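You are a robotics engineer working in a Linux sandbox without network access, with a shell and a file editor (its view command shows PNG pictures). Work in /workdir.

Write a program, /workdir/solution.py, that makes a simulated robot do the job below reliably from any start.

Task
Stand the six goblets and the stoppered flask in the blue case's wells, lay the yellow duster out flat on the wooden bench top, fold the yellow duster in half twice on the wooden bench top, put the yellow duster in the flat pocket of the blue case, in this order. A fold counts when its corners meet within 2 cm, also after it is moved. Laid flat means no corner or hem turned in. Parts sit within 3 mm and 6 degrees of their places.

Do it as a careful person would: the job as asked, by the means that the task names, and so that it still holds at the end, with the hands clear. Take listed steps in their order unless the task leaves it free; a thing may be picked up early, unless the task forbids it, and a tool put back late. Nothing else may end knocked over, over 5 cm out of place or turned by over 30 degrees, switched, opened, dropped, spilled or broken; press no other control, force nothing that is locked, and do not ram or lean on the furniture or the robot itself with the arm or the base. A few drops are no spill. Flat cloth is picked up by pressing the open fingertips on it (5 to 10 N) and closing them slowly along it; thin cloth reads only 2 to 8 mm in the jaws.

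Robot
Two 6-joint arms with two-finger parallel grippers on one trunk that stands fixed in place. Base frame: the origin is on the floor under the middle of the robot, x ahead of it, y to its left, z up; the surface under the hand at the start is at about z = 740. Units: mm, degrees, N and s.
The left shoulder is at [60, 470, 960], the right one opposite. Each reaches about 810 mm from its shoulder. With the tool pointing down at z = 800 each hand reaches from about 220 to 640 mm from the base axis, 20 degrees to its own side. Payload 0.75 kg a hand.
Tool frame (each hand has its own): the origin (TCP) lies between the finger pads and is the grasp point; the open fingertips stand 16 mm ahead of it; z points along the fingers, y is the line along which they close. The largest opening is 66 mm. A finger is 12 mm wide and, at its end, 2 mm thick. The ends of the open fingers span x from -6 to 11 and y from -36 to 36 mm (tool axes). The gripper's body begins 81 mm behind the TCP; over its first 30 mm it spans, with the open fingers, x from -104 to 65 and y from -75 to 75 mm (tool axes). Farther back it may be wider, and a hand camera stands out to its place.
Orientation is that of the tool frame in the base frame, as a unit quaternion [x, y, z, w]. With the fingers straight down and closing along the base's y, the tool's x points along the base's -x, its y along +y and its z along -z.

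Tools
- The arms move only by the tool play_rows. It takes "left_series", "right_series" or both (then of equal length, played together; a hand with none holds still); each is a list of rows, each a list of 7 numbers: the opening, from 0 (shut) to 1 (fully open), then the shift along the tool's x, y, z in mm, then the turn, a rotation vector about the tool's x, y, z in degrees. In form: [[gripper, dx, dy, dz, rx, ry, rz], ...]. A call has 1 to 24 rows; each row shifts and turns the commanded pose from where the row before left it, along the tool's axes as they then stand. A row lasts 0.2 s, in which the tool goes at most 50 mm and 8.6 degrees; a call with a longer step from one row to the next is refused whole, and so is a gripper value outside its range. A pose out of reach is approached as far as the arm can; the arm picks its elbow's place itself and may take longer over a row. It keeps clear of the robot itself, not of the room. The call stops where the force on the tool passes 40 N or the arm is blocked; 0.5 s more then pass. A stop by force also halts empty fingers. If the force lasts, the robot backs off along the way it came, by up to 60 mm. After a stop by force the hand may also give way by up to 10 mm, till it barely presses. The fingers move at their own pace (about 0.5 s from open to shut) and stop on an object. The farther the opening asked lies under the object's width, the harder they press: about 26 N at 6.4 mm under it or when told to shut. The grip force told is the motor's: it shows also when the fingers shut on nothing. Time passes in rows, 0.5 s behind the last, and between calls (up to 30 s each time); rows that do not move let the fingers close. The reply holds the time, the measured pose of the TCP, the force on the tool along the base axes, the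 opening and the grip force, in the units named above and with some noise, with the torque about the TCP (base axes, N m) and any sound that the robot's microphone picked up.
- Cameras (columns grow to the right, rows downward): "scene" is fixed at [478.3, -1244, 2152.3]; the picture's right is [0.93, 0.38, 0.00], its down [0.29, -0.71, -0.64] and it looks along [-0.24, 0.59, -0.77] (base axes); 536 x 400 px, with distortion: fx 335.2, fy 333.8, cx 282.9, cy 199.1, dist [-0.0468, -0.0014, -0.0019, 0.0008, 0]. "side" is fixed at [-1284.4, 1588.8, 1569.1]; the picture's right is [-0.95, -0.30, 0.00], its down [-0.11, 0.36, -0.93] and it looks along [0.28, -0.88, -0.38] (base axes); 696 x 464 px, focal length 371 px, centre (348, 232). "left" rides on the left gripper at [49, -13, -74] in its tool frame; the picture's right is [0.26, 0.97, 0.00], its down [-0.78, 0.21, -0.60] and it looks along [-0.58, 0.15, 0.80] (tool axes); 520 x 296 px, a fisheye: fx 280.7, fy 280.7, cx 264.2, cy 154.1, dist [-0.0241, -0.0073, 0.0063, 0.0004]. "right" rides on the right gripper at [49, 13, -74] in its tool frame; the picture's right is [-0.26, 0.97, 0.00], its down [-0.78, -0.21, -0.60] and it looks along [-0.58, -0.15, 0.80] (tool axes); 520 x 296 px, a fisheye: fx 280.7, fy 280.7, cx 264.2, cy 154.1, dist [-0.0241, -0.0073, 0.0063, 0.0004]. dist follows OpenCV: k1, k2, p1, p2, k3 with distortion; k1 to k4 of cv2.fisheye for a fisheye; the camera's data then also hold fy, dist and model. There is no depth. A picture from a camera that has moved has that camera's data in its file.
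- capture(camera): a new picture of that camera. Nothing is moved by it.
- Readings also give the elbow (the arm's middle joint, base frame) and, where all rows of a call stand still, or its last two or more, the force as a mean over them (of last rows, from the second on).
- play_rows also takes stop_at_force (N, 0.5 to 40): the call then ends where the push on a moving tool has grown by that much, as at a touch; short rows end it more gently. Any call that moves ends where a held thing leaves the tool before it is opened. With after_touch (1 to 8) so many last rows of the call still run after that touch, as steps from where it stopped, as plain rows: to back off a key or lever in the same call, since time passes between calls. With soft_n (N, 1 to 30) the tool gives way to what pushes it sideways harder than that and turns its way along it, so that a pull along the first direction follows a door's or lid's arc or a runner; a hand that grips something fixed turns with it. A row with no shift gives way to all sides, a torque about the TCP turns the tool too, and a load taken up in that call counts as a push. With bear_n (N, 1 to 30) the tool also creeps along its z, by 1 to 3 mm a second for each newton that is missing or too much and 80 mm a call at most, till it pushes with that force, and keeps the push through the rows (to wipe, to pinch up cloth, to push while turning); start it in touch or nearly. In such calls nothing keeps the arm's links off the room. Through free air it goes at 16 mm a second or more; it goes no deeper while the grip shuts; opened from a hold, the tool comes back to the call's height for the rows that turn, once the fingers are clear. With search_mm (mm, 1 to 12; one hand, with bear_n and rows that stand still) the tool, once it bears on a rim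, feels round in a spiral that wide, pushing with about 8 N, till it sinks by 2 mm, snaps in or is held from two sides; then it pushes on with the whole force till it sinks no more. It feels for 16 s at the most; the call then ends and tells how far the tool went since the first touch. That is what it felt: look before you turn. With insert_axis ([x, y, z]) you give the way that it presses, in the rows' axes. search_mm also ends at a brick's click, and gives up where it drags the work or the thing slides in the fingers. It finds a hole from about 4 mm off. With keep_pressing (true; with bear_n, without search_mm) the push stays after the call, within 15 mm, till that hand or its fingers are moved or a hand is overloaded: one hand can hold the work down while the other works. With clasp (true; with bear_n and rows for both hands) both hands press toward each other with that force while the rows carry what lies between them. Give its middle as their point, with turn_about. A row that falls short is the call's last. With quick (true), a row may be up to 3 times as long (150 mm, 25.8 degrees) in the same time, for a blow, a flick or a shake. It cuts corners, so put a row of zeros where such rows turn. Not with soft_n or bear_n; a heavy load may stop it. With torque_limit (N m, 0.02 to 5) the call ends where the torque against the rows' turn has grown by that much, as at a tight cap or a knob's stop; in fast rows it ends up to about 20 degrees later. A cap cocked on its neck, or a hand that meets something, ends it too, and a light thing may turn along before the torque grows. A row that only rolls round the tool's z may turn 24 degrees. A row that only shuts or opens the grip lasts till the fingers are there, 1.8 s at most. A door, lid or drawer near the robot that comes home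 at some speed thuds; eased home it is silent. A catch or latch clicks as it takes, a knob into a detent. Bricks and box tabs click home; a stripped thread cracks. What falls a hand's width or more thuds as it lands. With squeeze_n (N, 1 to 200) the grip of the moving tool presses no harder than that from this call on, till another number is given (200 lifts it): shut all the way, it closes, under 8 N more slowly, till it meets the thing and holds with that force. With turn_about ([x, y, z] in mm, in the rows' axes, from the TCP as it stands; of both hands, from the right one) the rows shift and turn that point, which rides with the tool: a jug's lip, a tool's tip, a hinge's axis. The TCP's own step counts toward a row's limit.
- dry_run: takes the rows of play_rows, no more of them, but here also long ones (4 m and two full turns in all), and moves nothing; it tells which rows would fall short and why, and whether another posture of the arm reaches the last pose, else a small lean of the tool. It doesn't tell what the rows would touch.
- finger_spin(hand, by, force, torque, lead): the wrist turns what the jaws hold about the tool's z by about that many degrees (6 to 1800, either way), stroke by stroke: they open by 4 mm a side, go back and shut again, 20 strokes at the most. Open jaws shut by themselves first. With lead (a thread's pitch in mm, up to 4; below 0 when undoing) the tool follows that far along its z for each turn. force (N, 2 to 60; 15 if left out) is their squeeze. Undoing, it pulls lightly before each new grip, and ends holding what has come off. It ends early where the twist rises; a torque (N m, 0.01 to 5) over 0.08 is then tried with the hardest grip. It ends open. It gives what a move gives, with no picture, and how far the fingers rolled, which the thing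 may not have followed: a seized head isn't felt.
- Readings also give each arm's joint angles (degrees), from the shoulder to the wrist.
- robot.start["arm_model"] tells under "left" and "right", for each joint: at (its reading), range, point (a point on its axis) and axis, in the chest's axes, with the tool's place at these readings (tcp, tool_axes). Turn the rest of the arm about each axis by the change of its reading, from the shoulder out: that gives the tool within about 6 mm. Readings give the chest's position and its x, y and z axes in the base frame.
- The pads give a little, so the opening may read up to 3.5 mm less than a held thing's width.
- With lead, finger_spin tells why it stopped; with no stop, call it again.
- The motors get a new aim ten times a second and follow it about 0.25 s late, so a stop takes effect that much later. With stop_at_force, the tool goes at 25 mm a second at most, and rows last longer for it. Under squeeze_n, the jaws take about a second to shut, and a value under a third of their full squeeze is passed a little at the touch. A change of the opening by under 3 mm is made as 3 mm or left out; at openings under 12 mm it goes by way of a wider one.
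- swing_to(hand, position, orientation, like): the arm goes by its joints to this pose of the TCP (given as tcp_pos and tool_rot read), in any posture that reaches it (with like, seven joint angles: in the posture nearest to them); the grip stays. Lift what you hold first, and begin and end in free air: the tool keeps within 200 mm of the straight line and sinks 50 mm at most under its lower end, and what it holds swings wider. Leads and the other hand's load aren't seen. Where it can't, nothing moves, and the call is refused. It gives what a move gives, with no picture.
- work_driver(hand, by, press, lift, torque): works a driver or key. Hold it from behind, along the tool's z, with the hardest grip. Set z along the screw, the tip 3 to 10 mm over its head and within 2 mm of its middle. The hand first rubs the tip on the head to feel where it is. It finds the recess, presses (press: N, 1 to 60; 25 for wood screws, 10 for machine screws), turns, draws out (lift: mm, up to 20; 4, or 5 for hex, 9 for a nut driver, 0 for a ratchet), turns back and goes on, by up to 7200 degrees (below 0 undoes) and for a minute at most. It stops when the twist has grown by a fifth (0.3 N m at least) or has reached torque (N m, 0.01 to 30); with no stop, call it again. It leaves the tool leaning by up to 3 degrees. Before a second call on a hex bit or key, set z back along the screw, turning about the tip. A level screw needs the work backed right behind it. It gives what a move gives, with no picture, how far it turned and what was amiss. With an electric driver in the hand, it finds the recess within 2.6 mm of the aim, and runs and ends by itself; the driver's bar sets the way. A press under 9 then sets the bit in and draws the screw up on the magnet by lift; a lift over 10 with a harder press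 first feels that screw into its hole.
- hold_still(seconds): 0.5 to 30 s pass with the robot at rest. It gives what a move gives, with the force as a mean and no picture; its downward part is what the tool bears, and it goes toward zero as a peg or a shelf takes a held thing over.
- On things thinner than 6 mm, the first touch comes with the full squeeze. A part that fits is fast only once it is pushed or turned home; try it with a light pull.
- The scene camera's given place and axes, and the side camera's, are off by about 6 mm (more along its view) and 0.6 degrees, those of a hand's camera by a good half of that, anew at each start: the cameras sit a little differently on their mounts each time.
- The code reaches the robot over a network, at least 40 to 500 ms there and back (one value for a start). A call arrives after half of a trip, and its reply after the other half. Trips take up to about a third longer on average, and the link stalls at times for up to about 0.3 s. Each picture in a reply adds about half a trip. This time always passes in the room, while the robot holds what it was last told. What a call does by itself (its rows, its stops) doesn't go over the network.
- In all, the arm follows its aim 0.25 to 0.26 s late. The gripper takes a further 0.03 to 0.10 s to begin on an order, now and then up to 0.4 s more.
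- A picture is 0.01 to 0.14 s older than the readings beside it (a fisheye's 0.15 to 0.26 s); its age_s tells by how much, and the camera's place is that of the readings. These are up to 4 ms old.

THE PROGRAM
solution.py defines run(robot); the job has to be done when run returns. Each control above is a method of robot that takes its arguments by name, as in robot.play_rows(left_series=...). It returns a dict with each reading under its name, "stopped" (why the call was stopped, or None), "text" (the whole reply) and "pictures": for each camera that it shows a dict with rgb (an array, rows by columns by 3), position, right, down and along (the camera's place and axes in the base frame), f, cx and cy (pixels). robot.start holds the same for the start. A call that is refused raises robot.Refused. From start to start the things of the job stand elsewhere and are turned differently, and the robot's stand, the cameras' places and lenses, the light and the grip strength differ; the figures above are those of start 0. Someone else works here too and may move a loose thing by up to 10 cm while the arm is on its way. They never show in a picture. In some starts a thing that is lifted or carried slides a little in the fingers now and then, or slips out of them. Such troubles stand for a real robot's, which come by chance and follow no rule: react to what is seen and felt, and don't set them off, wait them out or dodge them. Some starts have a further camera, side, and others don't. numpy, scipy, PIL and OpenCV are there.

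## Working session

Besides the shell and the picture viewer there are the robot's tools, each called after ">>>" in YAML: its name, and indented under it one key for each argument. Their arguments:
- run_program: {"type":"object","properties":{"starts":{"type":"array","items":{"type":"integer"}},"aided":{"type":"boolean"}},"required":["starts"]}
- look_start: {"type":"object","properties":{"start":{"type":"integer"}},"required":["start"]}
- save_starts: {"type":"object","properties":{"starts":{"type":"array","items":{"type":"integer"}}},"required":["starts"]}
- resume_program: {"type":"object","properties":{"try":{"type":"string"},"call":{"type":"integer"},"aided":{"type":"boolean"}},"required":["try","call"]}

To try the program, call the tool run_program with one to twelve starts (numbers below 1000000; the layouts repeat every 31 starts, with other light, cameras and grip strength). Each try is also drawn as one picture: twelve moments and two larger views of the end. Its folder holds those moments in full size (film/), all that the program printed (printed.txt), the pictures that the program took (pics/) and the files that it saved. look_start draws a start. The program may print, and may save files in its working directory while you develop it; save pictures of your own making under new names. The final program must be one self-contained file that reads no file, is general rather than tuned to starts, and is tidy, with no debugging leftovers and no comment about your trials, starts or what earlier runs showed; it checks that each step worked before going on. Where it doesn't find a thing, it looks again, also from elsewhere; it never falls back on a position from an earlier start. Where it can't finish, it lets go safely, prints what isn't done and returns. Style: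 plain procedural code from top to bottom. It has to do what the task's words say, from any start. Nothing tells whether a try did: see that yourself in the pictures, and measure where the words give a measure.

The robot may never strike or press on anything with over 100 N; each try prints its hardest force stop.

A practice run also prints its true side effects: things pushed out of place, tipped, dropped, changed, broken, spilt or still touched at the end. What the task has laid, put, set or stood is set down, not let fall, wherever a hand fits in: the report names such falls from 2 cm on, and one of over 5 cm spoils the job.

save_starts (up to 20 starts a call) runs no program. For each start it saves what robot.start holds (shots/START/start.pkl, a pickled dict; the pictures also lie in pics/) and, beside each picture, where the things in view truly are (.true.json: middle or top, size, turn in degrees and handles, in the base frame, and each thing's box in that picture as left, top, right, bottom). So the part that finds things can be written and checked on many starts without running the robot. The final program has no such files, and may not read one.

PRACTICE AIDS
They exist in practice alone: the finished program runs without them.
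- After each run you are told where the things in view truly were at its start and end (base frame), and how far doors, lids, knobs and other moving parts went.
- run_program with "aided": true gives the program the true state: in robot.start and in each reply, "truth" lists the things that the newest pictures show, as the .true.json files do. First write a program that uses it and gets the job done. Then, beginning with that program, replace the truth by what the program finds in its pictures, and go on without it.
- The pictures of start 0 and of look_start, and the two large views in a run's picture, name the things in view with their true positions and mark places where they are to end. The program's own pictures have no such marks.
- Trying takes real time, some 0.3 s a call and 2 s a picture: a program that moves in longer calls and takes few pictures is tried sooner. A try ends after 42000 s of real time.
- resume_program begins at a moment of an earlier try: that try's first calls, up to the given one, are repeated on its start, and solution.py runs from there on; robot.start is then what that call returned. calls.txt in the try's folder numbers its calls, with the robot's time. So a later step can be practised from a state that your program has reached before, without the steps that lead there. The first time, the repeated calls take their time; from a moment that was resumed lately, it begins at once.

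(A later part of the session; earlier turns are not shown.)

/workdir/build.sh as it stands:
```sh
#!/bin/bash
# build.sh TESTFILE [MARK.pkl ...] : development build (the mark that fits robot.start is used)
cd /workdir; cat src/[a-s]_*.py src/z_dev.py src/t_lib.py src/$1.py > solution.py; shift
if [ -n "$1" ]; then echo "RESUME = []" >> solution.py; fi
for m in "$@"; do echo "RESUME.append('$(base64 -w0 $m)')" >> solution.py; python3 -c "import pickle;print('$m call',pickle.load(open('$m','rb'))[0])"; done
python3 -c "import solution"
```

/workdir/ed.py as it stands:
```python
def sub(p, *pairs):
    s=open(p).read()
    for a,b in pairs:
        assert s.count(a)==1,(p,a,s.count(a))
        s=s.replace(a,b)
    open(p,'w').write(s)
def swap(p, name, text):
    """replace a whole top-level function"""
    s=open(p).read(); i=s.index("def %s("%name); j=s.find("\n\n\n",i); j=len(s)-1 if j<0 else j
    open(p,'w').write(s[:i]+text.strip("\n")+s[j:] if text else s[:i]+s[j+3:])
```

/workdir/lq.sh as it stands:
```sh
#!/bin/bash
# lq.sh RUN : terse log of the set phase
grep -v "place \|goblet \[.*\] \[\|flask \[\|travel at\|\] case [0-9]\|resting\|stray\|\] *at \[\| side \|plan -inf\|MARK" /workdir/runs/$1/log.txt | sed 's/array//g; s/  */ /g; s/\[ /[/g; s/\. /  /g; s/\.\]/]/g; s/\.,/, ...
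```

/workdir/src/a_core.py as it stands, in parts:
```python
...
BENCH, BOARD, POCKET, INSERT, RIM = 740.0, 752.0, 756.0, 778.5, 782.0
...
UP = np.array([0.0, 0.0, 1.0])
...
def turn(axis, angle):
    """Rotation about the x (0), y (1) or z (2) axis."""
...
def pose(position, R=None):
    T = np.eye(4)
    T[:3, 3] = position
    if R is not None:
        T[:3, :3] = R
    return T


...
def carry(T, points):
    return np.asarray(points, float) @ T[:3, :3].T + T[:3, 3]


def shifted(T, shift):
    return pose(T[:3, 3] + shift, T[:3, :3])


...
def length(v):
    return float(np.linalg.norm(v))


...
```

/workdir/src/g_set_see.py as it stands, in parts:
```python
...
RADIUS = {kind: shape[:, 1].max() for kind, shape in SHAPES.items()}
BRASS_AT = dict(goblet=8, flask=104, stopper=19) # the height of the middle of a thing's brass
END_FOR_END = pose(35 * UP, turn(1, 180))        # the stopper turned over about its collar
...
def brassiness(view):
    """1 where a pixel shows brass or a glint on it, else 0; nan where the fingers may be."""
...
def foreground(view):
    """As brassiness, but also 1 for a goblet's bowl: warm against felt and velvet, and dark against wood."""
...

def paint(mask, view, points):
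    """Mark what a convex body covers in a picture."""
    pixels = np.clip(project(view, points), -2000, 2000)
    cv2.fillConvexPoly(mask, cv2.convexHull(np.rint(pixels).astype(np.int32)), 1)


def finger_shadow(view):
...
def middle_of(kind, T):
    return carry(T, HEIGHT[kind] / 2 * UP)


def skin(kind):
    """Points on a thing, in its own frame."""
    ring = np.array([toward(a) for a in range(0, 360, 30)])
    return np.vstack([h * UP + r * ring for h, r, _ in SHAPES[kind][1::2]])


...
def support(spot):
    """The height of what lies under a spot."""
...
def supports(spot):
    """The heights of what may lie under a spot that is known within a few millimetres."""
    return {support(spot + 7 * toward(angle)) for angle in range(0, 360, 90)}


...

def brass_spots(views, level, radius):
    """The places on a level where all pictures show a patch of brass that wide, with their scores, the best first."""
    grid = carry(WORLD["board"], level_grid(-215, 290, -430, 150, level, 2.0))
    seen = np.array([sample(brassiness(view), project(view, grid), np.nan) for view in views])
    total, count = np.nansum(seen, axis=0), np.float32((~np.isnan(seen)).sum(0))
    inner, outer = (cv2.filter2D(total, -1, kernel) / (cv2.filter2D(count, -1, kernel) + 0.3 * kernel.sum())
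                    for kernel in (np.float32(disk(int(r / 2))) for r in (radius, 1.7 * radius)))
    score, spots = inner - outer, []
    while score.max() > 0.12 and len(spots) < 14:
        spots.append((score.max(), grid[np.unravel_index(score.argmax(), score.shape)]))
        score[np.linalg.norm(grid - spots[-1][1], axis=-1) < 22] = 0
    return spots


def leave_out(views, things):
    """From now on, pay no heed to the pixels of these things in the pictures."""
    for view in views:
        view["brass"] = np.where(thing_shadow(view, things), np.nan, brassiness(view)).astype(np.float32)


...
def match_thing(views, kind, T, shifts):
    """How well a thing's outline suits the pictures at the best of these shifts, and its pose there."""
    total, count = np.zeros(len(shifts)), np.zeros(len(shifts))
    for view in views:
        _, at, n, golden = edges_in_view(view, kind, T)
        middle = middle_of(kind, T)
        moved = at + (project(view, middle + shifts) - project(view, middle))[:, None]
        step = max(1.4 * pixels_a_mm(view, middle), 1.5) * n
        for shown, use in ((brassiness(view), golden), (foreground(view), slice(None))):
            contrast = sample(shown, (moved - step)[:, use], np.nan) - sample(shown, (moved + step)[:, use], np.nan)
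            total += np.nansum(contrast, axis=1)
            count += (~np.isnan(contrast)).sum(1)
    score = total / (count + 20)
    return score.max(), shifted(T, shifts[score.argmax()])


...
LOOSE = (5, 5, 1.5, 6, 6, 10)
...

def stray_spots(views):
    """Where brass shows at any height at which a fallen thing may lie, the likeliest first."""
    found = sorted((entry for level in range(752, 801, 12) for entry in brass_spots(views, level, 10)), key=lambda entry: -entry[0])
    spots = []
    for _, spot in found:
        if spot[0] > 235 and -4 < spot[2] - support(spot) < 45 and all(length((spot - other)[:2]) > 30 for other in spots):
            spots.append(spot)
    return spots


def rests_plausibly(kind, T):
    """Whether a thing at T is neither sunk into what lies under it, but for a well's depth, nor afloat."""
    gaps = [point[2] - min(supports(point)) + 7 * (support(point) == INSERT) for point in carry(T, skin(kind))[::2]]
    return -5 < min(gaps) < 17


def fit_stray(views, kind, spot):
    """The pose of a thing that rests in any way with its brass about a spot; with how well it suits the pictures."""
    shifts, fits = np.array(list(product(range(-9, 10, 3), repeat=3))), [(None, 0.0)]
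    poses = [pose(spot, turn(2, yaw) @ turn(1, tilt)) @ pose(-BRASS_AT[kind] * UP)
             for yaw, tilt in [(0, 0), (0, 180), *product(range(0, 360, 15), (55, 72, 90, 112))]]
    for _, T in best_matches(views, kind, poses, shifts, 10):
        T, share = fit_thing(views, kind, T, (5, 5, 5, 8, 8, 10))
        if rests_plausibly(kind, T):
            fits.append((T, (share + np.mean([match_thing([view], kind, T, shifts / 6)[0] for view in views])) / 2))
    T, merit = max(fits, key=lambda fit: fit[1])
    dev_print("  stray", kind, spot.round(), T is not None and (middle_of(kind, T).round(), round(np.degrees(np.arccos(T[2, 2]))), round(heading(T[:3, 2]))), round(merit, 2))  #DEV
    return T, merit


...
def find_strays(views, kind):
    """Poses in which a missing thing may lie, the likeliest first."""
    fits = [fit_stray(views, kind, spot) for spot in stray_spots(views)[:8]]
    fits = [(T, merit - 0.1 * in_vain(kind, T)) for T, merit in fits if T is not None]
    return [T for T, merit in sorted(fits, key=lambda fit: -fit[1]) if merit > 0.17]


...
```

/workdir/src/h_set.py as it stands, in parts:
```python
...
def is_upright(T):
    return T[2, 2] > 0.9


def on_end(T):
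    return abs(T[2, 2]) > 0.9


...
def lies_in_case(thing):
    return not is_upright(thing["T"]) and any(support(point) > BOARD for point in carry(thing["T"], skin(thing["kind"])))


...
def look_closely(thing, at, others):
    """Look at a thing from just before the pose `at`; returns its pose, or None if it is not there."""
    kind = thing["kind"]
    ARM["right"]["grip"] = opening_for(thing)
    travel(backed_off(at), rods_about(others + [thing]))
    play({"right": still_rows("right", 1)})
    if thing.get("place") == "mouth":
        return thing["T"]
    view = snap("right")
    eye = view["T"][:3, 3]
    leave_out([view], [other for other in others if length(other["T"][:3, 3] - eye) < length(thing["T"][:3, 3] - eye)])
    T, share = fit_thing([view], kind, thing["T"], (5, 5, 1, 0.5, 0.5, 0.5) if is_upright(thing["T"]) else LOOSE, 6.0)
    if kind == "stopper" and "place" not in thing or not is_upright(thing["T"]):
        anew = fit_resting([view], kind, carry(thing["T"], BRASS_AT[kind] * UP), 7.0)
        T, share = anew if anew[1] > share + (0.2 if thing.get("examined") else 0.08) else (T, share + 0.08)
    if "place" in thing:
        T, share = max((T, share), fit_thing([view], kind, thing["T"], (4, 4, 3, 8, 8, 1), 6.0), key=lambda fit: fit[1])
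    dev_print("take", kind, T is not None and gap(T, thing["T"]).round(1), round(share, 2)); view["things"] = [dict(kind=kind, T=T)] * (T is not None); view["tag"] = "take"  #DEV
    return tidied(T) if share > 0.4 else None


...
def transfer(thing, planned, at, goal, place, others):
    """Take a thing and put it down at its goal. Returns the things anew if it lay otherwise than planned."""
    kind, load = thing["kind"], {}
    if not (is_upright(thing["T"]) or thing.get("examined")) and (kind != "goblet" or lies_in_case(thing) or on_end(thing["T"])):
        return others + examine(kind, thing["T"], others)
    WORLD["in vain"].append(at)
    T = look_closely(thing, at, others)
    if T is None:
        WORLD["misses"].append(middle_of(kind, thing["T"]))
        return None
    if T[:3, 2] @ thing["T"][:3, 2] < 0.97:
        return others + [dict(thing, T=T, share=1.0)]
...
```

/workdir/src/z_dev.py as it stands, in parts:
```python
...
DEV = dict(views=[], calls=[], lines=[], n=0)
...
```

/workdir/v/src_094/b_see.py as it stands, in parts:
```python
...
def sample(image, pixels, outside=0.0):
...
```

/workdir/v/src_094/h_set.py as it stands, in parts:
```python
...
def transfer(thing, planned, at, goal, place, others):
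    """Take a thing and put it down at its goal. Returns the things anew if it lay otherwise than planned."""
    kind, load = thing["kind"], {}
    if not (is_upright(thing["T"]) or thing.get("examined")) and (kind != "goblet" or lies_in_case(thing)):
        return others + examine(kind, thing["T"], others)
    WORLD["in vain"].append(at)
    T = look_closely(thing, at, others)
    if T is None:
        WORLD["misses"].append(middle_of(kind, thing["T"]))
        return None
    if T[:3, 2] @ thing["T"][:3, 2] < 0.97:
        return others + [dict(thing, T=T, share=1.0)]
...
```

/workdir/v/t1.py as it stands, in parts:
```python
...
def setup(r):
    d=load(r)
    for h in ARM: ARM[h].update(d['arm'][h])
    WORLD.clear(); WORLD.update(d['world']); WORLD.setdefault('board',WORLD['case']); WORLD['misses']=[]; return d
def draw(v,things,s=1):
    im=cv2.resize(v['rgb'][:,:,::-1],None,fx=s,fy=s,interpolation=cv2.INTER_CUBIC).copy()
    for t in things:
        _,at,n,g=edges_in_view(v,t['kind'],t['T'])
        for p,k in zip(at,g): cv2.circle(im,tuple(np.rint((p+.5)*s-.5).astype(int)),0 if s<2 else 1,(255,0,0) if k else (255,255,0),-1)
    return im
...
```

```bash
cd /workdir && cat > /tmp/e8.py <<'E'
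from ed import *
sub('src/h_set.py',('(kind != "goblet" or lies_in_case(thing) or on_end(thing["T"])):','(kind != "goblet" or lies_in_case(thing)):'),
("""(5, 5, 1, 0.5, 0.5, 0.5) if is_upright(thing["T"]) else LOOSE, 6.0)""","""(5, 5, 1, 0.5, 0.5, 0.5) if on_end(thing["T"]) else LOOSE, 6.0)"""),
("""    if kind == "stopper" and "place" not in thing or not is_upright(thing["T"]):""",
 """    if kind == "stopper" and "place" not in thing or kind == "goblet" and not on_end(thing["T"]):"""),
("""    if not (is_upright(thing["T"]) or thing.get("examined")) and""","""    if not (on_end(thing["T"]) or thing.get("examined")) and"""))
swap('src/g_set_see.py','rests_plausibly','''def gap_under(kind, T):
    """How far a thing at T is above what lies under it, where a well may be."""
    return min(point[2] - min(supports(point)) + 7 * (support(point) == INSERT) for point in carry(T, skin(kind))[::2])
''')
sub('src/g_set_see.py',("""        if rests_plausibly(kind, T):
            fits.append((T, (share + np.mean([match_thing([view], kind, T, shifts / 6)[0] for view in views])) / 2))
""","""        if -5 < gap_under(kind, T) < 17:
            score = np.mean([match_thing([view], kind, T, shifts / 6)[0] for view in views])
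            fits.append((shifted(T, max(-gap_under(kind, T), 0) * UP), (share + score) / 2))
"""))
E
PYTHONPATH=. python3 /tmp/e8.py; grep -n "rests_plausibly\|Refused" src/*.py; sed -n '/^def play/,/^def anchor/p' src/a_core.py | head -50; sed -n 1,28p src/z_dev.py; ./build.sh t_set runs/094_start69/mark_set8.pkl runs/094_start78/mark_set8.pkl runs/094_start76/mark_set9.pkl; python3 -c "
from solution import *
print(skin('goblet')[:,2].max(), skin('flask')[:,2].max(), skin('stopper')[:,2].max())"
```

```text
src/a_core.py:343:        except WORLD["robot"].Refused as refusal:
src/a_core.py:405:    except WORLD["robot"].Refused as refusal:
src/z_dev.py:12:        self._r, self.start, self.Refused = robot, robot.start, robot.Refused
def play(series, **options):
    """Play rows for one or both hands. Returns the reason if they were cut short."""
    count = len(next(iter(series.values())))
    for first in range(0, count, 24):
        parts = {hand + "_series": rows[first:first + 24] for hand, rows in series.items()}
        try:
            reply = take_readings(WORLD["robot"].play_rows(**parts, **options))
        except WORLD["robot"].Refused as refusal:
            for hand in series:
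                ARM[hand].update(command=chain(hand, ARM[hand]["q"])[0], anchored=False)
            raise Trouble("a move was refused (%s)" % refusal) from refusal
        why = reply["stopped"] or ("out of reach" if "out of reach" in reply["text"] else None)
        if why or "bear_n" in options:
            for hand in series:
                ARM[hand].update(command=chain(hand, ARM[hand]["q"])[0], anchored=False)
        if why:
            dev_print("stopped:", why)  #DEV
            return why
    return None


def follow(paths, rest=0, grips=None, **options):
    """Lead one or both hands along paths of motor angles of equal length."""
    plans = {hand: commands_for(hand, path) for hand, path in paths.items()}
    series = {hand: [] for hand in paths}
    for k in range(len(next(iter(paths.values())))):
        for hand in paths if grips is not None else ():
            ARM[hand]["grip"] = float(grips[k])
        steps = {hand: rows_between(ARM[hand]["command"], plans[hand][0][k], ARM[hand]["grip"])
                 for hand in paths}
        most = max(len(rows) for rows in steps.values())
        for hand, rows in steps.items():
            series[hand] += rows + still_rows(hand, most - len(rows))
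            ARM[hand]["command"] = plans[hand][0][k]
    why = play({hand: rows + still_rows(hand, rest) for hand, rows in series.items()}, **options)
    for hand, (_, aim, travel) in plans.items():
        arm = ARM[hand]
        if arm["anchored"] and not options:
            seen = (aim - arm["q"]) / lag_scale(hand, arm["q"])
            for k, moved in enumerate((travel > 1.5, travel < -1.5)):
                arm["lag"][k] += 0.2 * moved * np.clip(seen - arm["lag"][k], -0.3, 0.3)
    return why


def trace(hand, poses, **options):
    path = joint_path(hand, poses)
    if path is None:
        raise Trouble("a move of the %s hand is out of its reach" % hand)
    return follow({hand: path}, **options)



# ---------------------------------------------------------------- development harness
import pickle, time, traceback, sys, resource
DEV = dict(views=[], calls=[], lines=[], n=0)
RESUME = None
np.set_printoptions(linewidth=200, suppress=True, precision=1)


class Spy:
    def __init__(self, robot):
        self._r, self.start, self.Refused = robot, robot.start, robot.Refused
        DEV["truth"] = robot.start.get("truth"); DEV["clock"] = robot.start.get("clock")

    def __getattr__(self, name):
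        def call(**k):
            r = getattr(self._r, name)(**k)
            DEV["n"] += 1
            if "left_torque" in r: self._last = {a: np.array(b) for a, b in r.items() if "torque" in a}
            DEV["truth"] = r.get("truth")
            for t in dev_truth("blue presentation case"): WORLD.setdefault("true_case", np.r_[t["centre"][:2], 0])
            DEV["clock"] = r.get("clock", DEV.get("clock"))
            DEV["calls"].append((DEV["n"], name, {a: b for a, b in k.items() if "series" not in a}, r["text"], r.get("truth")))
            return r
        return call


def dev_print(*a):
runs/094_start69/mark_set8.pkl call 296
runs/094_start78/mark_set8.pkl call 212
runs/094_start76/mark_set9.pkl call 236
60.0 107.0 35.0
```

>>> resume_program:
  try: "094_start78"
  call: 212
  aided: true

```text
start 78: the program ran to its end; ended at 860 s after 198 calls; force stops 0; side effects: none; picture: runs/098_start78/film.png
truly, at the start (base frame, mm): small goblet middle [444.0, -322.0, 782.0], turned 34.0 degrees; small goblet middle [391.0, -229.0, 782.0], turned -171.0 degrees; small goblet middle [375.0, -328.0, 782.0], turned 80.0 degrees; small goblet middle [320.0, -256.0, 782.0], turned -79.0 degrees; small goblet middle [518.0, -271.0, 782.0], turned 134.0 degrees; small goblet middle [511.0, -342.0, 782.0], turned -73.0 degrees; engraved flask middle [589.0, -266.0, 805.0], turned 70.0 degrees; flask stopper middle [574.0, -347.0, 771.0], turned -56.0 degrees; yellow duster middle [492.0, 280.0, 758.0], its own corners [[404.0, 207.0, 741.0], [416.0, 283.0, 751.0], [588.0, 340.0, 741.0], [541.0, 210.0, 741.0]], 26% lying open; wooden bench top top [630.0, 60.0, 740.0], turned 90.0 degrees; flat pocket of the blue case top [385.0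, -67.0, 756.0], turned 90.0 degrees; goblet set board middle [445.0, -160.0, 753.0], turned -90.0 degrees; blue presentation case middle [445.0, -67.0, 767.0], turned -90.0 degrees
truly, at the end (base frame, mm): small goblet middle [560.0, -138.0, 799.0], turned 46.0 degrees; small goblet middle [504.0, -42.0, 798.0], turned -148.0 degrees; small goblet middle [505.0, -138.0, 798.0], turned 95.0 degrees; small goblet middle [504.0, -91.0, 798.0], turned -43.0 degrees; small goblet middle [562.0, 6.0, 798.0], turned -130.0 degrees; small goblet middle [503.0, 5.0, 798.0], turned -3.0 degrees; engraved flask middle [594.0, -191.0, 786.0], turned 23.0 degrees; flask stopper middle [574.0, -347.0, 771.0], turned -56.0 degrees; yellow duster middle [492.0, 280.0, 758.0], its own corners [[404.0, 207.0, 741.0], [416.0, 283.0, 751.0], [588.0, 340.0, 741.0], [541.0, 210.0, 741.0]], 26% lying open; flat pocket of the blue case top [383.0, -67.0, 756.0], turned 90.0 degrees; goblet set board middle [445.0, -160.0, 753.0], turned -90.0 degrees; blue presentation case middle [444.0, -67.0, 767.0], turned -90.0 degrees; goblet set leaflet middle [761.0, -149.0, 873.0], turned -88.0 degrees
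e: not all of the goblets, the flask and its stopper could be found and reached
```

```bash
cd /workdir; ./lq.sh 098_start78 140 | head -70
```

```text
[221 418s] plan 1.4 ['goblet', (([554, -241, 771]), -264, 50), (([416, -367, 772]), 84, 40)]
[224 424s] take goblet [-0.4 0.7 -1.1 0 0.1 0 ] 0.48
[227 429s] shut 31.8 [0.3 0.5 -1.7 -0.3 -0 -0.1]
[229 433s] held [-1.1 0.2 0.7 -1.5 0.2 0.1] 0.79
[231 435s] held [0.1 -0 0.2 0.6 -0.1 -0.1] 0.6
[232 438s] down [-1.5 2.6 -1.8] [-7.3 -3.5 5.1] 31.8
[243 463s] plan -6.5 ['goblet', (([419, -384, 763]), 78, 36), (([509, -146, 820]), -96, 60)]
[246 470s] take goblet [-0.4 2.7 4.3 4.9 -1 2.9] 0.49
[249 474s] shut 31.8 [-0.9 1.6 -1.4 -0.2 -0.1 0.2]
[252 484s] held [-0.2 -0.8 2.3 0.6 -0.1 0 ] 0.62
[254 485s] held [-0.4 0.3 -0.4 0.2 0.3 0 ] 0.61
[255 489s] down [-0.7 -1 -0.6] [-11 -3.8 5.9] 31.8
[410 860s] File "solution.py", line 3239, in run | File "solution.py", line 3316, in main | File "solution.py", line 3072, in stand_set | <r
[410 860s] real time 612 MB 150 cpu 176
```

```bash
cd /workdir && grep "stray\|plan\|MARK" runs/098_start78/log.txt | sed 's/array//g; s/  */ /g' | cut -c1-120 | uniq -c | tail -42; cat > v/fl.py <<'E'
from t1 import *
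d=setup('098_start78')
idx=[i for i,v in enumerate(d['views']) if v.get('tag')=='set']; G=[[idx[0]]]
for a,b in zip(idx,idx[1:]):
    if b==a+1: G[-1].append(b)
    else: G.append([b])
vs=[d['views'][i] for i in G[-1]]
T=pose((599,-192,786),turn(2,95)@turn(1,77))@pose(-53.5*UP)
cv2.imwrite('a.png',np.vstack([np.hstack([draw(v,[dict(kind='flask',T=T)]) for v in vs[k:k+3]]) for k in (1,7)]))
E
cd v; python3 fl.py
```

```text
      1 [221 418s] MARK set0 call 221
      4 [221 418s] plan -inf None
      1 [221 418s] plan 1.4 ['goblet', (([ 554., -241., 771.]), -264, 50), (([ 416., -367., 772.]), 84, 40)]
      1 [243 463s] MARK set1 call 243
      1 [243 463s] plan -6.5 ['goblet', (([ 419., -384., 763.]), 78, 36), (([ 509., -146., 820.]), -96, 60)]
      1 [266 510s] MARK set2 call 266
      1 [286 538s] stray flask [ 602. -189. 788.] (([ 639., -163., 776.]), 74, -136) 0.23
      1 [286 538s] stray flask [ 632. -203. 752.] False 0.0
      1 [295 573s] stray flask [ 604. -197. 790.] (([ 578., -244., 789.]), 91, 63) 0.24
      1 [296 576s] MARK set3 call 296
      1 [316 604s] stray flask [ 602. -189. 788.] (([ 639., -164., 777.]), 73, -137) 0.23
      1 [316 604s] stray flask [ 674. -227. 752.] (([ 716., -228., 780.]), 118, -178) 0.14
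      1 [316 604s] stray flask [ 632. -203. 752.] False 0.0
      1 [317 630s] MARK set4 call 317
      1 [337 658s] stray flask [ 602. -189. 788.] (([ 641., -164., 776.]), 75, -138) 0.22
      1 [337 658s] stray flask [ 674. -231. 752.] (([ 711., -228., 786.]), 122, -179) 0.19
      1 [346 693s] stray flask [ 668. -229. 760.] (([ 631., -233., 780.]), 111, 0) 0.14
      1 [347 696s] MARK set5 call 347
      1 [367 724s] stray flask [ 602. -189. 788.] (([ 631., -157., 776.]), 75, -125) 0.2
      1 [367 724s] stray flask [ 634. -203. 752.] False 0.0
      1 [368 750s] MARK set6 call 368
      1 [388 778s] stray flask [ 602. -189. 788.] (([ 638., -162., 775.]), 76, -134) 0.21
      1 [388 778s] stray flask [ 632. -203. 752.] False 0.0
      1 [388 778s] stray flask [ 664. -225. 764.] (([ 619., -224., 781.]), 108, -3) 0.13
      1 [389 804s] MARK set7 call 389
      1 [409 832s] stray flask [ 602. -189. 788.] (([ 639., -162., 776.]), 74, -135) 0.23
      1 [409 832s] stray flask [ 678. -333. 752.] (([ 730., -331., 768.]), 109, -179) 0.16
      1 [409 832s] stray flask [ 632. -203. 752.] False 0.0
      1 [410 860s] MARK set8 call 410
```

View /workdir/v/a.png

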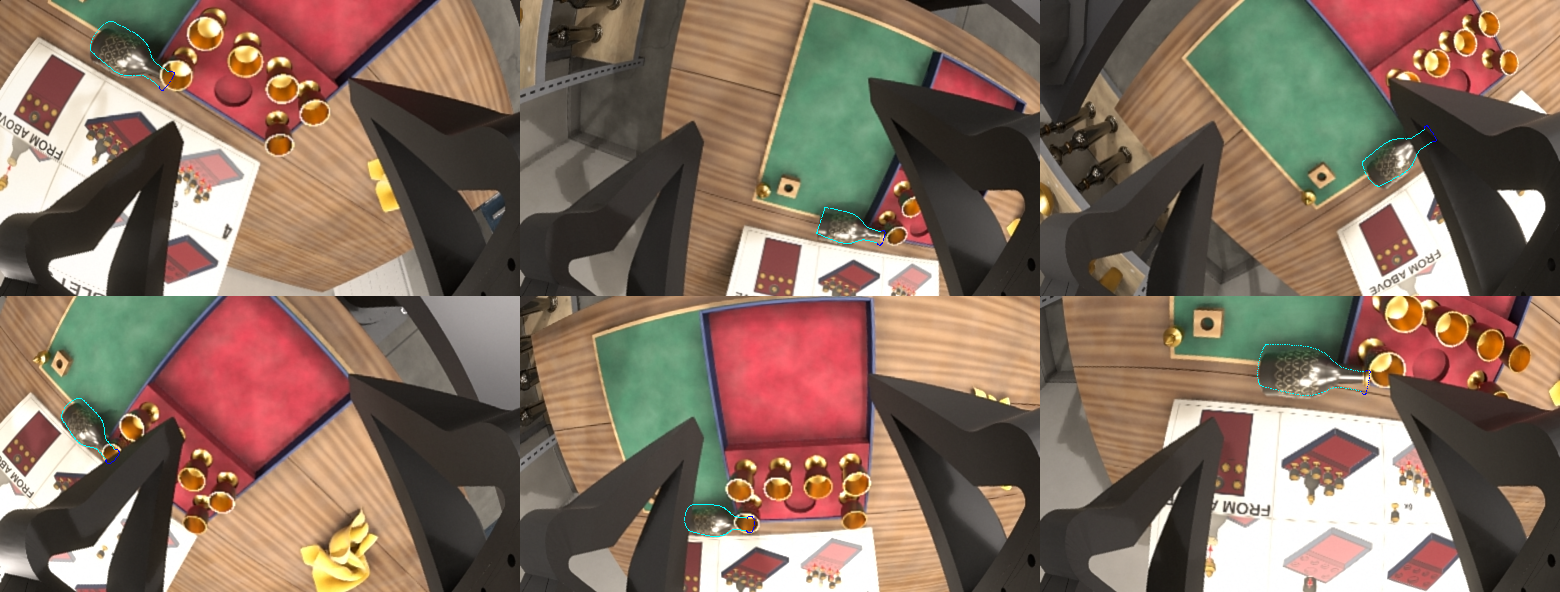

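```bash
cd /workdir && cat > v/pw.py <<'E'
from t1 import *
def pew(view):
    r,g,b=np.moveaxis(cv2.GaussianBlur(view["image"],(0,0),1.0)+6,-1,0)
    return (r>0.88*g)&(b<1.15*g)&(r<1.5*b)&((g<150)|(brassiness(view)>0.5))
ims=[]
for r,k in (('098_start78',-9),('098_start78',-1),('095_start100',3),('095_start101',3),('095_start102',3),('095_start103',3),('095_start104',3),('095_start105',3),('095_start106',3)):
    d=setup(r); v=[v for v in d['views'] if v.get('tag')=='set'][k]; v.pop('brass',None)
    im=v['rgb'][:,:,::-1].copy(); m=pew(v)&~finger_shadow(v); im[m]=(255,255,0); ims.append(cv2.resize(im,None,fx=.8,fy=.8))
cv2.imwrite('a.png',np.vstack([np.hstack(ims[k:k+3]) for k in (0,3,6)]))
E
cd v; python3 pw.py
```

```text
(no output)
```

View /workdir/v/a.png

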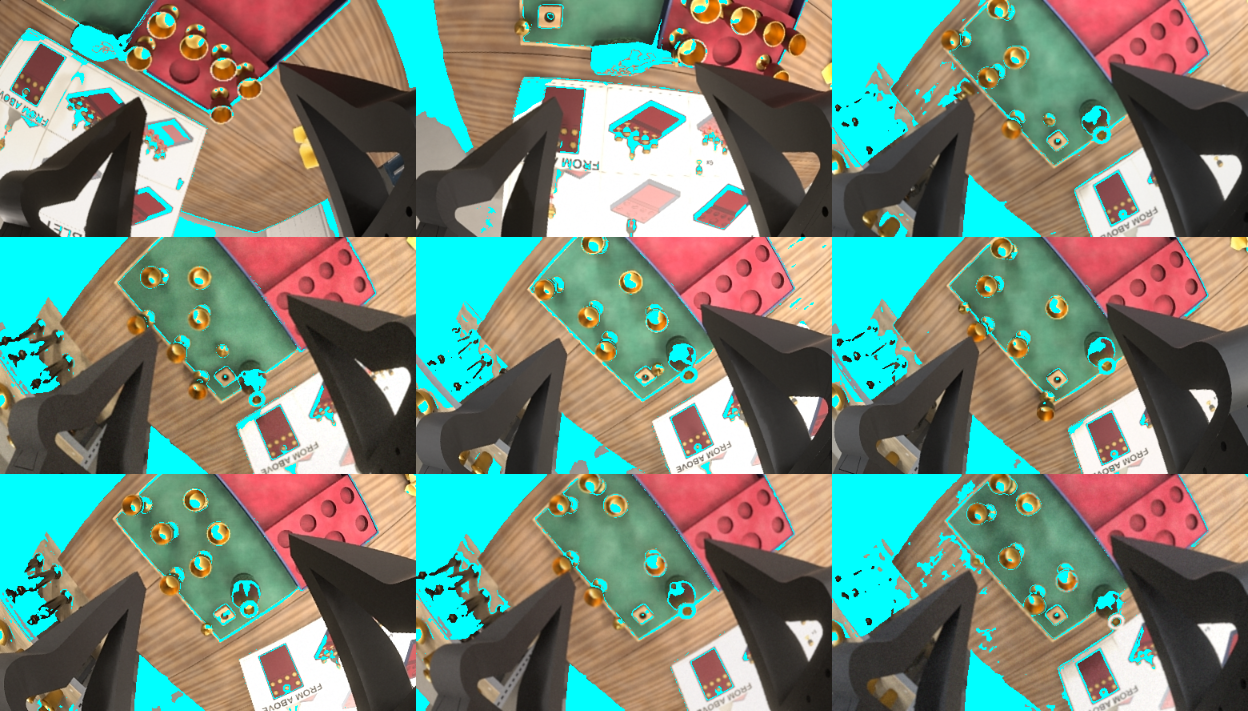

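```bash
cd /workdir && sed -i 's/BRASS_AT/SEEN_AT/g; s/brass_spots/patches_on/g' src/*.py && cat > /tmp/e9.py <<'E'
from ed import *
sub('src/g_set_see.py',
("SEEN_AT = dict(goblet=8, flask=104, stopper=19) # the height of the middle of a thing's brass","SEEN_AT = dict(goblet=8, flask=36, stopper=19)   # the height of the part by which a fallen thing is found"),
("""def paint(mask, view, points):""",'''def pewter(view):
    """As brassiness, but also 1 for the flask's body: grey, or dark where it mirrors felt and velvet."""
    if "grey" not in view:
        r, g, b = np.moveaxis(cv2.GaussianBlur(view["image"], (0, 0), 1.0) + 6, -1, 0)
        view["grey"] = (b < 1.15 * g) & ((r > 0.88 * g) & (r < 1.5 * b) & (g < 150) | (np.maximum(r, g) < 72))
    return np.maximum(brassiness(view), view["grey"])


def paint(mask, view, points):'''),
('''def patches_on(views, level, radius):
    """The places on a level where all pictures show a patch of brass that wide,''','''def patches_on(views, level, radius, shown=brassiness):
    """The places on a level where all pictures show a patch of metal that wide,'''),
("seen = np.array([sample(brassiness(view), project","seen = np.array([sample(shown(view), project"),
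("(foreground(view), slice(None))","""(pewter(view) if kind == "flask" else foreground(view), slice(None))"""),
("rests in any way with its brass about a spot","rests in any way about a spot"),
("stray_spots(views)[:8]","stray_spots(views, kind)[:8]"))
swap('src/g_set_see.py','stray_spots','''def stray_spots(views, kind):
    """Where a thing's metal shows at any height at which it may lie after a fall, the likeliest first."""
    radius, shown = (24, pewter) if kind == "flask" else (10, brassiness)
    found, spots = [entry for level in range(742, 791, 12) for entry in patches_on(views, level + radius, radius, shown)], []
    for _, spot in sorted(found, key=lambda entry: -entry[0]):
        if spot[0] > 235 and -4 < spot[2] - support(spot) < 45 and all(length((spot - other)[:2]) > 30 for other in spots):
            spots.append(spot)
    return spots
''')
E
PYTHONPATH=. python3 /tmp/e9.py; ./build.sh t_set runs/094_start69/mark_set8.pkl runs/094_start78/mark_set8.pkl runs/094_start76/mark_set9.pkl >/dev/null; cat > v/fl.py <<'E'
from t1 import *
import sys
for a in sys.argv[1:]:
    r,tag,k=a.split(':'); d=setup(r)
    idx=[i for i,v in enumerate(d['views']) if v.get('tag')==tag]; G=[[idx[0]]]
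    for x,y in zip(idx,idx[1:]):
        if y==x+1: G[-1].append(y)
        else: G.append([y])
    vs=[d['views'][i] for i in G[int(k)]][:10 if tag=='set' else 3]
    for v in vs: v.pop('brass',None)
    leave_out(vs,[t for t in vs[0].get('others',vs[0].get('things',[])) if t['kind']!='flask'])
    sp=stray_spots(vs,'flask') if tag=='set' else [np.array([600,-209,782.])]
    print(a,[middle_of('flask',t['T']).round() for t in vs[0].get('things',[]) if t['kind']=='flask'],[s.round() for s in sp[:4]]); DEV['lines'].clear()
    for s in sp[:2]: fit_stray(vs,'flask',s)
    print('\n'.join(DEV['lines']).replace('array',''))
E
cd v; (python3 fl.py 098_start78:set:-1 098_start78:set:2 097_start78:close:1 > /tmp/a.txt & python3 fl.py 095_start100:set:5 095_start103:set:5 095_start105:set:5 095_start106:set:5 > /tmp/b.txt; wait); cat /tmp/a.txt /tmp/b.txt | sed 's/array//g'
```

```text
098_start78:set:-1 [] [([ 604., -227.,  790.]), ([237.,  70., 778.]), ([ 236., -106.,  778.]), ([ 236., -348.,  778.])]
[0 0s]   stray flask [ 604. -227.  790.] (([ 602., -195.,  787.]), 69, 110) 0.27
[0 0s]   stray flask [237.  70. 778.] (([238.,  64., 797.]), 53, -73) 0.1
098_start78:set:2 [] [([237.,  82., 778.]), ([ 604., -227.,  790.]), ([ 236., -292.,  778.]), ([ 564., -153.,  814.])]
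[0 0s]   stray flask [237.  82. 778.] (([232.,  58., 793.]), 57, -83) 0.22
[0 0s]   stray flask [ 604. -227.  790.] (([ 591., -200.,  807.]), 50, 123) 0.22
097_start78:close:1 [([ 599., -192.,  786.])] [([ 600., -209.,  782.])]
[0 0s]   stray flask [ 600. -209.  782.] (([ 599., -192.,  787.]), 76, 95) 0.48
095_start100:set:5 [([ 547., -217.,  806.])] [([ 553., -219.,  790.]), ([ 367., -379.,  766.]), ([ 440., -454.,  766.]), ([ 577., -138.,  790.])]
[0 0s]   stray flask [ 553. -219.  790.] (([ 547., -217.,  806.]), 1, 6) 0.71
[0 0s]   stray flask [ 367. -379.  766.] (([ 366., -405.,  780.]), 72, -106) 0.07
095_start103:set:5 [([ 543., -207.,  806.])] [([ 551., -210.,  790.]), ([268., -69., 766.]), ([ 269., -151.,  766.])]
[0 0s]   stray flask [ 551. -210.  790.] (([ 542., -207.,  807.]), 0, 15) 0.65
[0 0s]   stray flask [268. -69. 766.] (([262., -45., 767.]), 90, 87) 0.05
095_start105:set:5 [([ 558., -231.,  806.])] [([237.,  77., 778.]), ([ 739., -129.,  778.]), ([ 564., -231.,  790.]), ([237.,  13., 778.])]
[0 0s]   stray flask [237.  77. 778.] (([233.,  59., 788.]), 57, -76) 0.23
[0 0s]   stray flask [ 739. -129.  778.] (([ 748., -109.,  780.]), 113, 90) 0.26
095_start106:set:5 [([ 589., -267.,  806.])] [([ 382., -416.,  766.]), ([ 595., -268.,  790.]), ([237.,  28., 778.]), ([ 444., -512.,  766.])]
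[0 0s]   stray flask [ 382. -416.  766.] (([ 366., -415.,  769.]), 111, -177) 0.08
[0 0s]   stray flask [ 595. -268.  790.] (([ 589., -267.,  806.]), 1, -12) 0.51
```

```bash
cd /workdir && ls && wc -l src/* && cat src/i_run.py
```

```text
ba.py
build.sh
cal.pkl
cl.sh
crop.py
d.sh
dg.sh
ed.py
final.py
fit1.py
fit2.py
fit3.py
fric.py
fric2.py
geo.py
kin.py
lg.py
lg.sh
lq.sh
ls.sh
maps.py
mont.py
names.py
ortho.py
pics
prep.py
runs
shots
show.py
solution.py
src
start0
trk.py
up.py
v
   433 src/a_core.py
   340 src/b_see.py
    78 src/c_room.py
   278 src/d_cloth_see.py
   249 src/e_cloth.py
   369 src/f_flat.py
   277 src/f_fold.py
    88 src/f_pack.py
   408 src/g_set_see.py
   560 src/h_set.py
    36 src/i_run.py
     7 src/t_cloth.py
    28 src/t_drop.py
     7 src/t_fold.py
     6 src/t_fold1.py
     6 src/t_full.py
     7 src/t_lib.py
     7 src/t_pack.py
    23 src/t_pinch.py
    10 src/t_plug.py
     7 src/t_plugv.py
    11 src/t_respread.py
    11 src/t_scrape.py
     5 src/t_set.py
    18 src/t_tent.py
    10 src/t_unfold.py
   196 src/z_dev.py
  3475 total


# ---------------------------------------------------------------- the job

def get_ready(robot):
    """Let each arm learn its errors from the case, with the other one out of its way."""
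    wake_up(robot)
    for hand in ("right", "left"):
        park(OTHER[hand])
        calibrate(hand)
    park("left")


def let_go_safely():
    """Set down whatever is still held, and take both hands clear."""
    if ARM["right"]["grip"] == 0 and holding():
        lower_by_touch()
    put_duster_down()


def run(robot):
    undone = ["the goblets and the stoppered flask are not all in their wells", "the duster is not folded and in the pocket"]
    try:
        get_ready(robot)
        stand_set()
        undone.pop(0)
        see_to_duster()
        print("The job is done.")
    except Trouble as trouble:
        print("Stopped, because %s. Not done: %s." % (trouble, "; ".join(undone)))
        dev_print("STOPPED", trouble)  #DEV
    try:
        let_go_safely()
    except Trouble as trouble:
        print("The hands are not both clear: %s." % trouble)
        dev_print("NOT CLEAR", trouble)  #DEV
```

```bash
cd /workdir && cat final.py && cat build.sh && sed -n 1,200p src/a_core.py
```

```text
# final.py : writes the finished solution.py (no development lines)
import glob, re, subprocess
text = "".join(open(f).read() for f in sorted(glob.glob("src/[a-s]_*.py")))
lines = [l for l in text.splitlines() if "#DEV" not in l]
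text = re.sub(r"\n{4,}", "\n\n\n", "\n".join(lines)).strip("\n") + "\n"
assert "dev_" not in text and "DEV" not in text and "truth" not in text
open("solution.py", "w").write(text)
subprocess.run("python3 -c 'import solution'; python3 names.py solution.py; wc solution.py; awk 'length > 140' solution.py | wc -l", shell=True)
#!/bin/bash
# build.sh TESTFILE [MARK.pkl ...] : development build (the mark that fits robot.start is used)
cd /workdir; cat src/[a-s]_*.py src/z_dev.py src/t_lib.py src/$1.py > solution.py; shift
if [ -n "$1" ]; then echo "RESUME = []" >> solution.py; fi
for m in "$@"; do echo "RESUME.append('$(base64 -w0 $m)')" >> solution.py; python3 -c "import pickle;print('$m call',pickle.load(open('$m','rb'))[0])"; done
python3 -c "import solution"
from itertools import combinations, product

import cv2
import numpy as np
from scipy.ndimage import gaussian_filter1d, maximum_filter1d
from scipy.spatial.distance import cdist
from scipy.spatial.transform import Rotation

# Lengths are in mm and angles in degrees. Heights count from the bench top = BENCH.
BENCH, BOARD, POCKET, INSERT, RIM = 740.0, 752.0, 756.0, 778.5, 782.0
BENCH_EDGE = 232.0               # x of the bench's near edge
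SIDE = {"left": 1, "right": -1}
OTHER = {"left": "right", "right": "left"}
FULL = 66.0                      # largest opening
TIP = 16.0                       # fingertips ahead of the TCP
UP = np.array([0.0, 0.0, 1.0])

ARM = {"left": {}, "right": {}}  # what is known of each arm
WORLD = {}                       # the robot, the case's pose, the things found


class Trouble(Exception):
    """A step has not worked."""


# ---------------------------------------------------------------- poses

def turn(axis, angle):
    """Rotation about the x (0), y (1) or z (2) axis."""
    c, s = np.cos(np.radians(angle)), np.sin(np.radians(angle))
    i, j = (axis + 1) % 3, (axis + 2) % 3
    R = np.eye(3)
    R[i, i], R[j, j], R[i, j], R[j, i] = c, c, -s, s
    return R


def spin(vector):
    return cv2.Rodrigues(np.radians(np.asarray(vector, float)))[0]


def spin_of(R):
    return Rotation.from_matrix(R).as_rotvec(degrees=True)


def pose(position, R=None):
    T = np.eye(4)
    T[:3, 3] = position
    if R is not None:
        T[:3, :3] = R
    return T


def inverse(T):
    return pose(-T[:3, :3].T @ T[:3, 3], T[:3, :3].T)


def carry(T, points):
    return np.asarray(points, float) @ T[:3, :3].T + T[:3, 3]


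def shifted(T, shift):
    return pose(T[:3, 3] + shift, T[:3, :3])


def nudged(T, x):
    """T shifted by x[:3] and turned about its own origin by x[3:], in world axes."""
    return pose(T[:3, 3] + x[:3], spin(x[3:6]) @ T[:3, :3])


def gap(A, B):
    """The nudge that takes B to A."""
    return np.r_[A[:3, 3] - B[:3, 3], spin_of(A[:3, :3] @ B[:3, :3].T)]


def unit(v):
    v = np.asarray(v, float)
    return v / (np.linalg.norm(v, axis=-1, keepdims=True) + 1e-12)


def length(v):
    return float(np.linalg.norm(v))


def heading(v):
    return float(np.degrees(np.arctan2(v[1], v[0])))


def toward(angle):
    return turn(2, angle)[:, 0]


def wrapped(angle):
    return (angle + 180.0) % 360.0 - 180.0


def aimed(yaw, tilt=0.0):
    """Fingers down, tilted forward by tilt; the camera looks toward yaw."""
    return turn(2, yaw) @ turn(1, 180.0 - tilt)


# ---------------------------------------------------------------- arm model

LINKS = np.array([[0, 0, 0], [60, 0, 299.85], [0, 0, 300], [0, 0, 0], [0, 0, 0], [0, 0, 199.8]])
JOINT_AXES = (2, 1, 1, 2, 1, 2)
JOINT_LOW = np.array([-170, -95, 32, -165, -98, -168])
JOINT_HIGH = np.array([170, 68, 172, 165, 121, 168])
USUAL = np.array([0, 0, 0, 0, 90, 0])                # a wrist that points the fingers down
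STIFFNESS = np.array([50, 270, 250, 80, 45, 12])     # of the joints, N m per radian
# Unknown errors of an arm: base (6), joint zeros (6), sag (4), camera mount (6), and their spread.
ERROR_SPREAD = np.array([7, 7, 4, .5, .5, .5, 1.2, 1, 1, 2.5, 2.5, 2.5, .06, .15, .5, .5,
                         2, 2, 2, .35, .35, .35])


def shoulder(hand):
    return np.array([60.0, 470.0 * SIDE[hand], 960.0])


def bearing(hand, point):
    return heading(np.asarray(point)[:2] - shoulder(hand)[:2])


def chain(hand, q):
    """Tool pose, joint places and joint axes at joint angles q."""
    p, R, places, axes = shoulder(hand), np.eye(3), [], []
    for k, link, angle in zip(JOINT_AXES, LINKS, q):
        sign = -SIDE[hand] if k == 2 else 1
        places.append(p)
        axes.append(sign * R[:, k])
        R = R @ turn(k, sign * angle)
        p = p + R @ link
    return pose(p, R), np.array(places), np.array(axes)


def joints_for(hand, T, near):
    """Joint angles for pose T, elbow up and nearest to `near`; None beyond the arm's length."""
    s = -SIDE[hand]
    w = T[:3, 3] - LINKS[5, 2] * T[:3, 2] - shoulder(hand)
    upper, fore, d = length(LINKS[1]), LINKS[2, 2], length(w)
    if not 60 < d < upper + fore:
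        return None
    crank = np.degrees(np.arctan2(LINKS[1, 0], LINKS[1, 2]))
    bend = np.degrees(np.arccos((d * d - upper ** 2 - fore ** 2) / (2 * upper * fore)))
    rise = np.degrees(np.arccos((d * d + upper ** 2 - fore ** 2) / (2 * upper * d)))
    q1 = np.degrees(np.arctan2(np.hypot(w[0], w[1]), w[2])) - rise - crank
    q2 = bend + crank
    M = (turn(2, heading(w)) @ turn(1, q1 + q2)).T @ T[:3, :3]
    pitch = np.degrees(np.arccos(np.clip(M[2, 2], -1, 1)))
    a, c = heading(M[:2, 2]), heading([-M[2, 0], M[2, 1]])
    both = [np.array([s * heading(w), q1, q2, s * wrapped(a + f), p, s * wrapped(c + f)])
            for f, p in ((0, pitch), (180, -pitch))]
    return min(both, key=lambda q: abs(q[3] - near[3]) + abs(q[4] - near[4]))


def gravity_load(hand, q):
    """Rough torque of the arm's own weight on each joint, N m."""
    T, places, axes = chain(hand, q)
    masses = (((places[1] + places[2]) / 2, 0.8, 2), ((places[2] + places[4]) / 2, 0.9, 4),
              (places[4] + 70 * T[:3, 2], 0.9, 6))
    load = np.zeros(6)
    for centre, kg, n in masses:
        arm = centre - places[:n]
        load[:n] += 0.00981 * kg * (axes[:n, 1] * arm[:, 0] - axes[:n, 0] * arm[:, 1])
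    return load


def joint_errors(hand, q, errors):
    return errors[6:12] + np.r_[0, errors[12:16], 0] * gravity_load(hand, q)


def base_error(hand, errors):
    R = spin(errors[3:6])
    return pose(shoulder(hand) + errors[:3] - R @ shoulder(hand), R)


def true_tool(hand, q):
    errors = ARM[hand]["errors"]
    return base_error(hand, errors) @ chain(hand, q + joint_errors(hand, q, errors))[0]


def true_joints(hand, T, near):
    """Motor angles that truly bring the tool to T; None if it is out of the arm's range."""
    errors = ARM[hand]["errors"]
    real = joints_for(hand, inverse(base_error(hand, errors)) @ T, near)
    if real is None:
        return None
    q = real - joint_errors(hand, real - errors[6:12], errors)
    return q if np.all((q > JOINT_LOW) & (q < JOINT_HIGH)) else None


def reachable(hand, T):
    """Whether the arm reaches T with its wrist bent the usual way."""
    q = true_joints(hand, T, USUAL)
    return q is not None and q[4] > 12 and abs(q[3]) < 125


def first_reachable(hand, poses):
    return next((T for T in poses if reachable(hand, T)), None)


def raised(hand, T, height):
```

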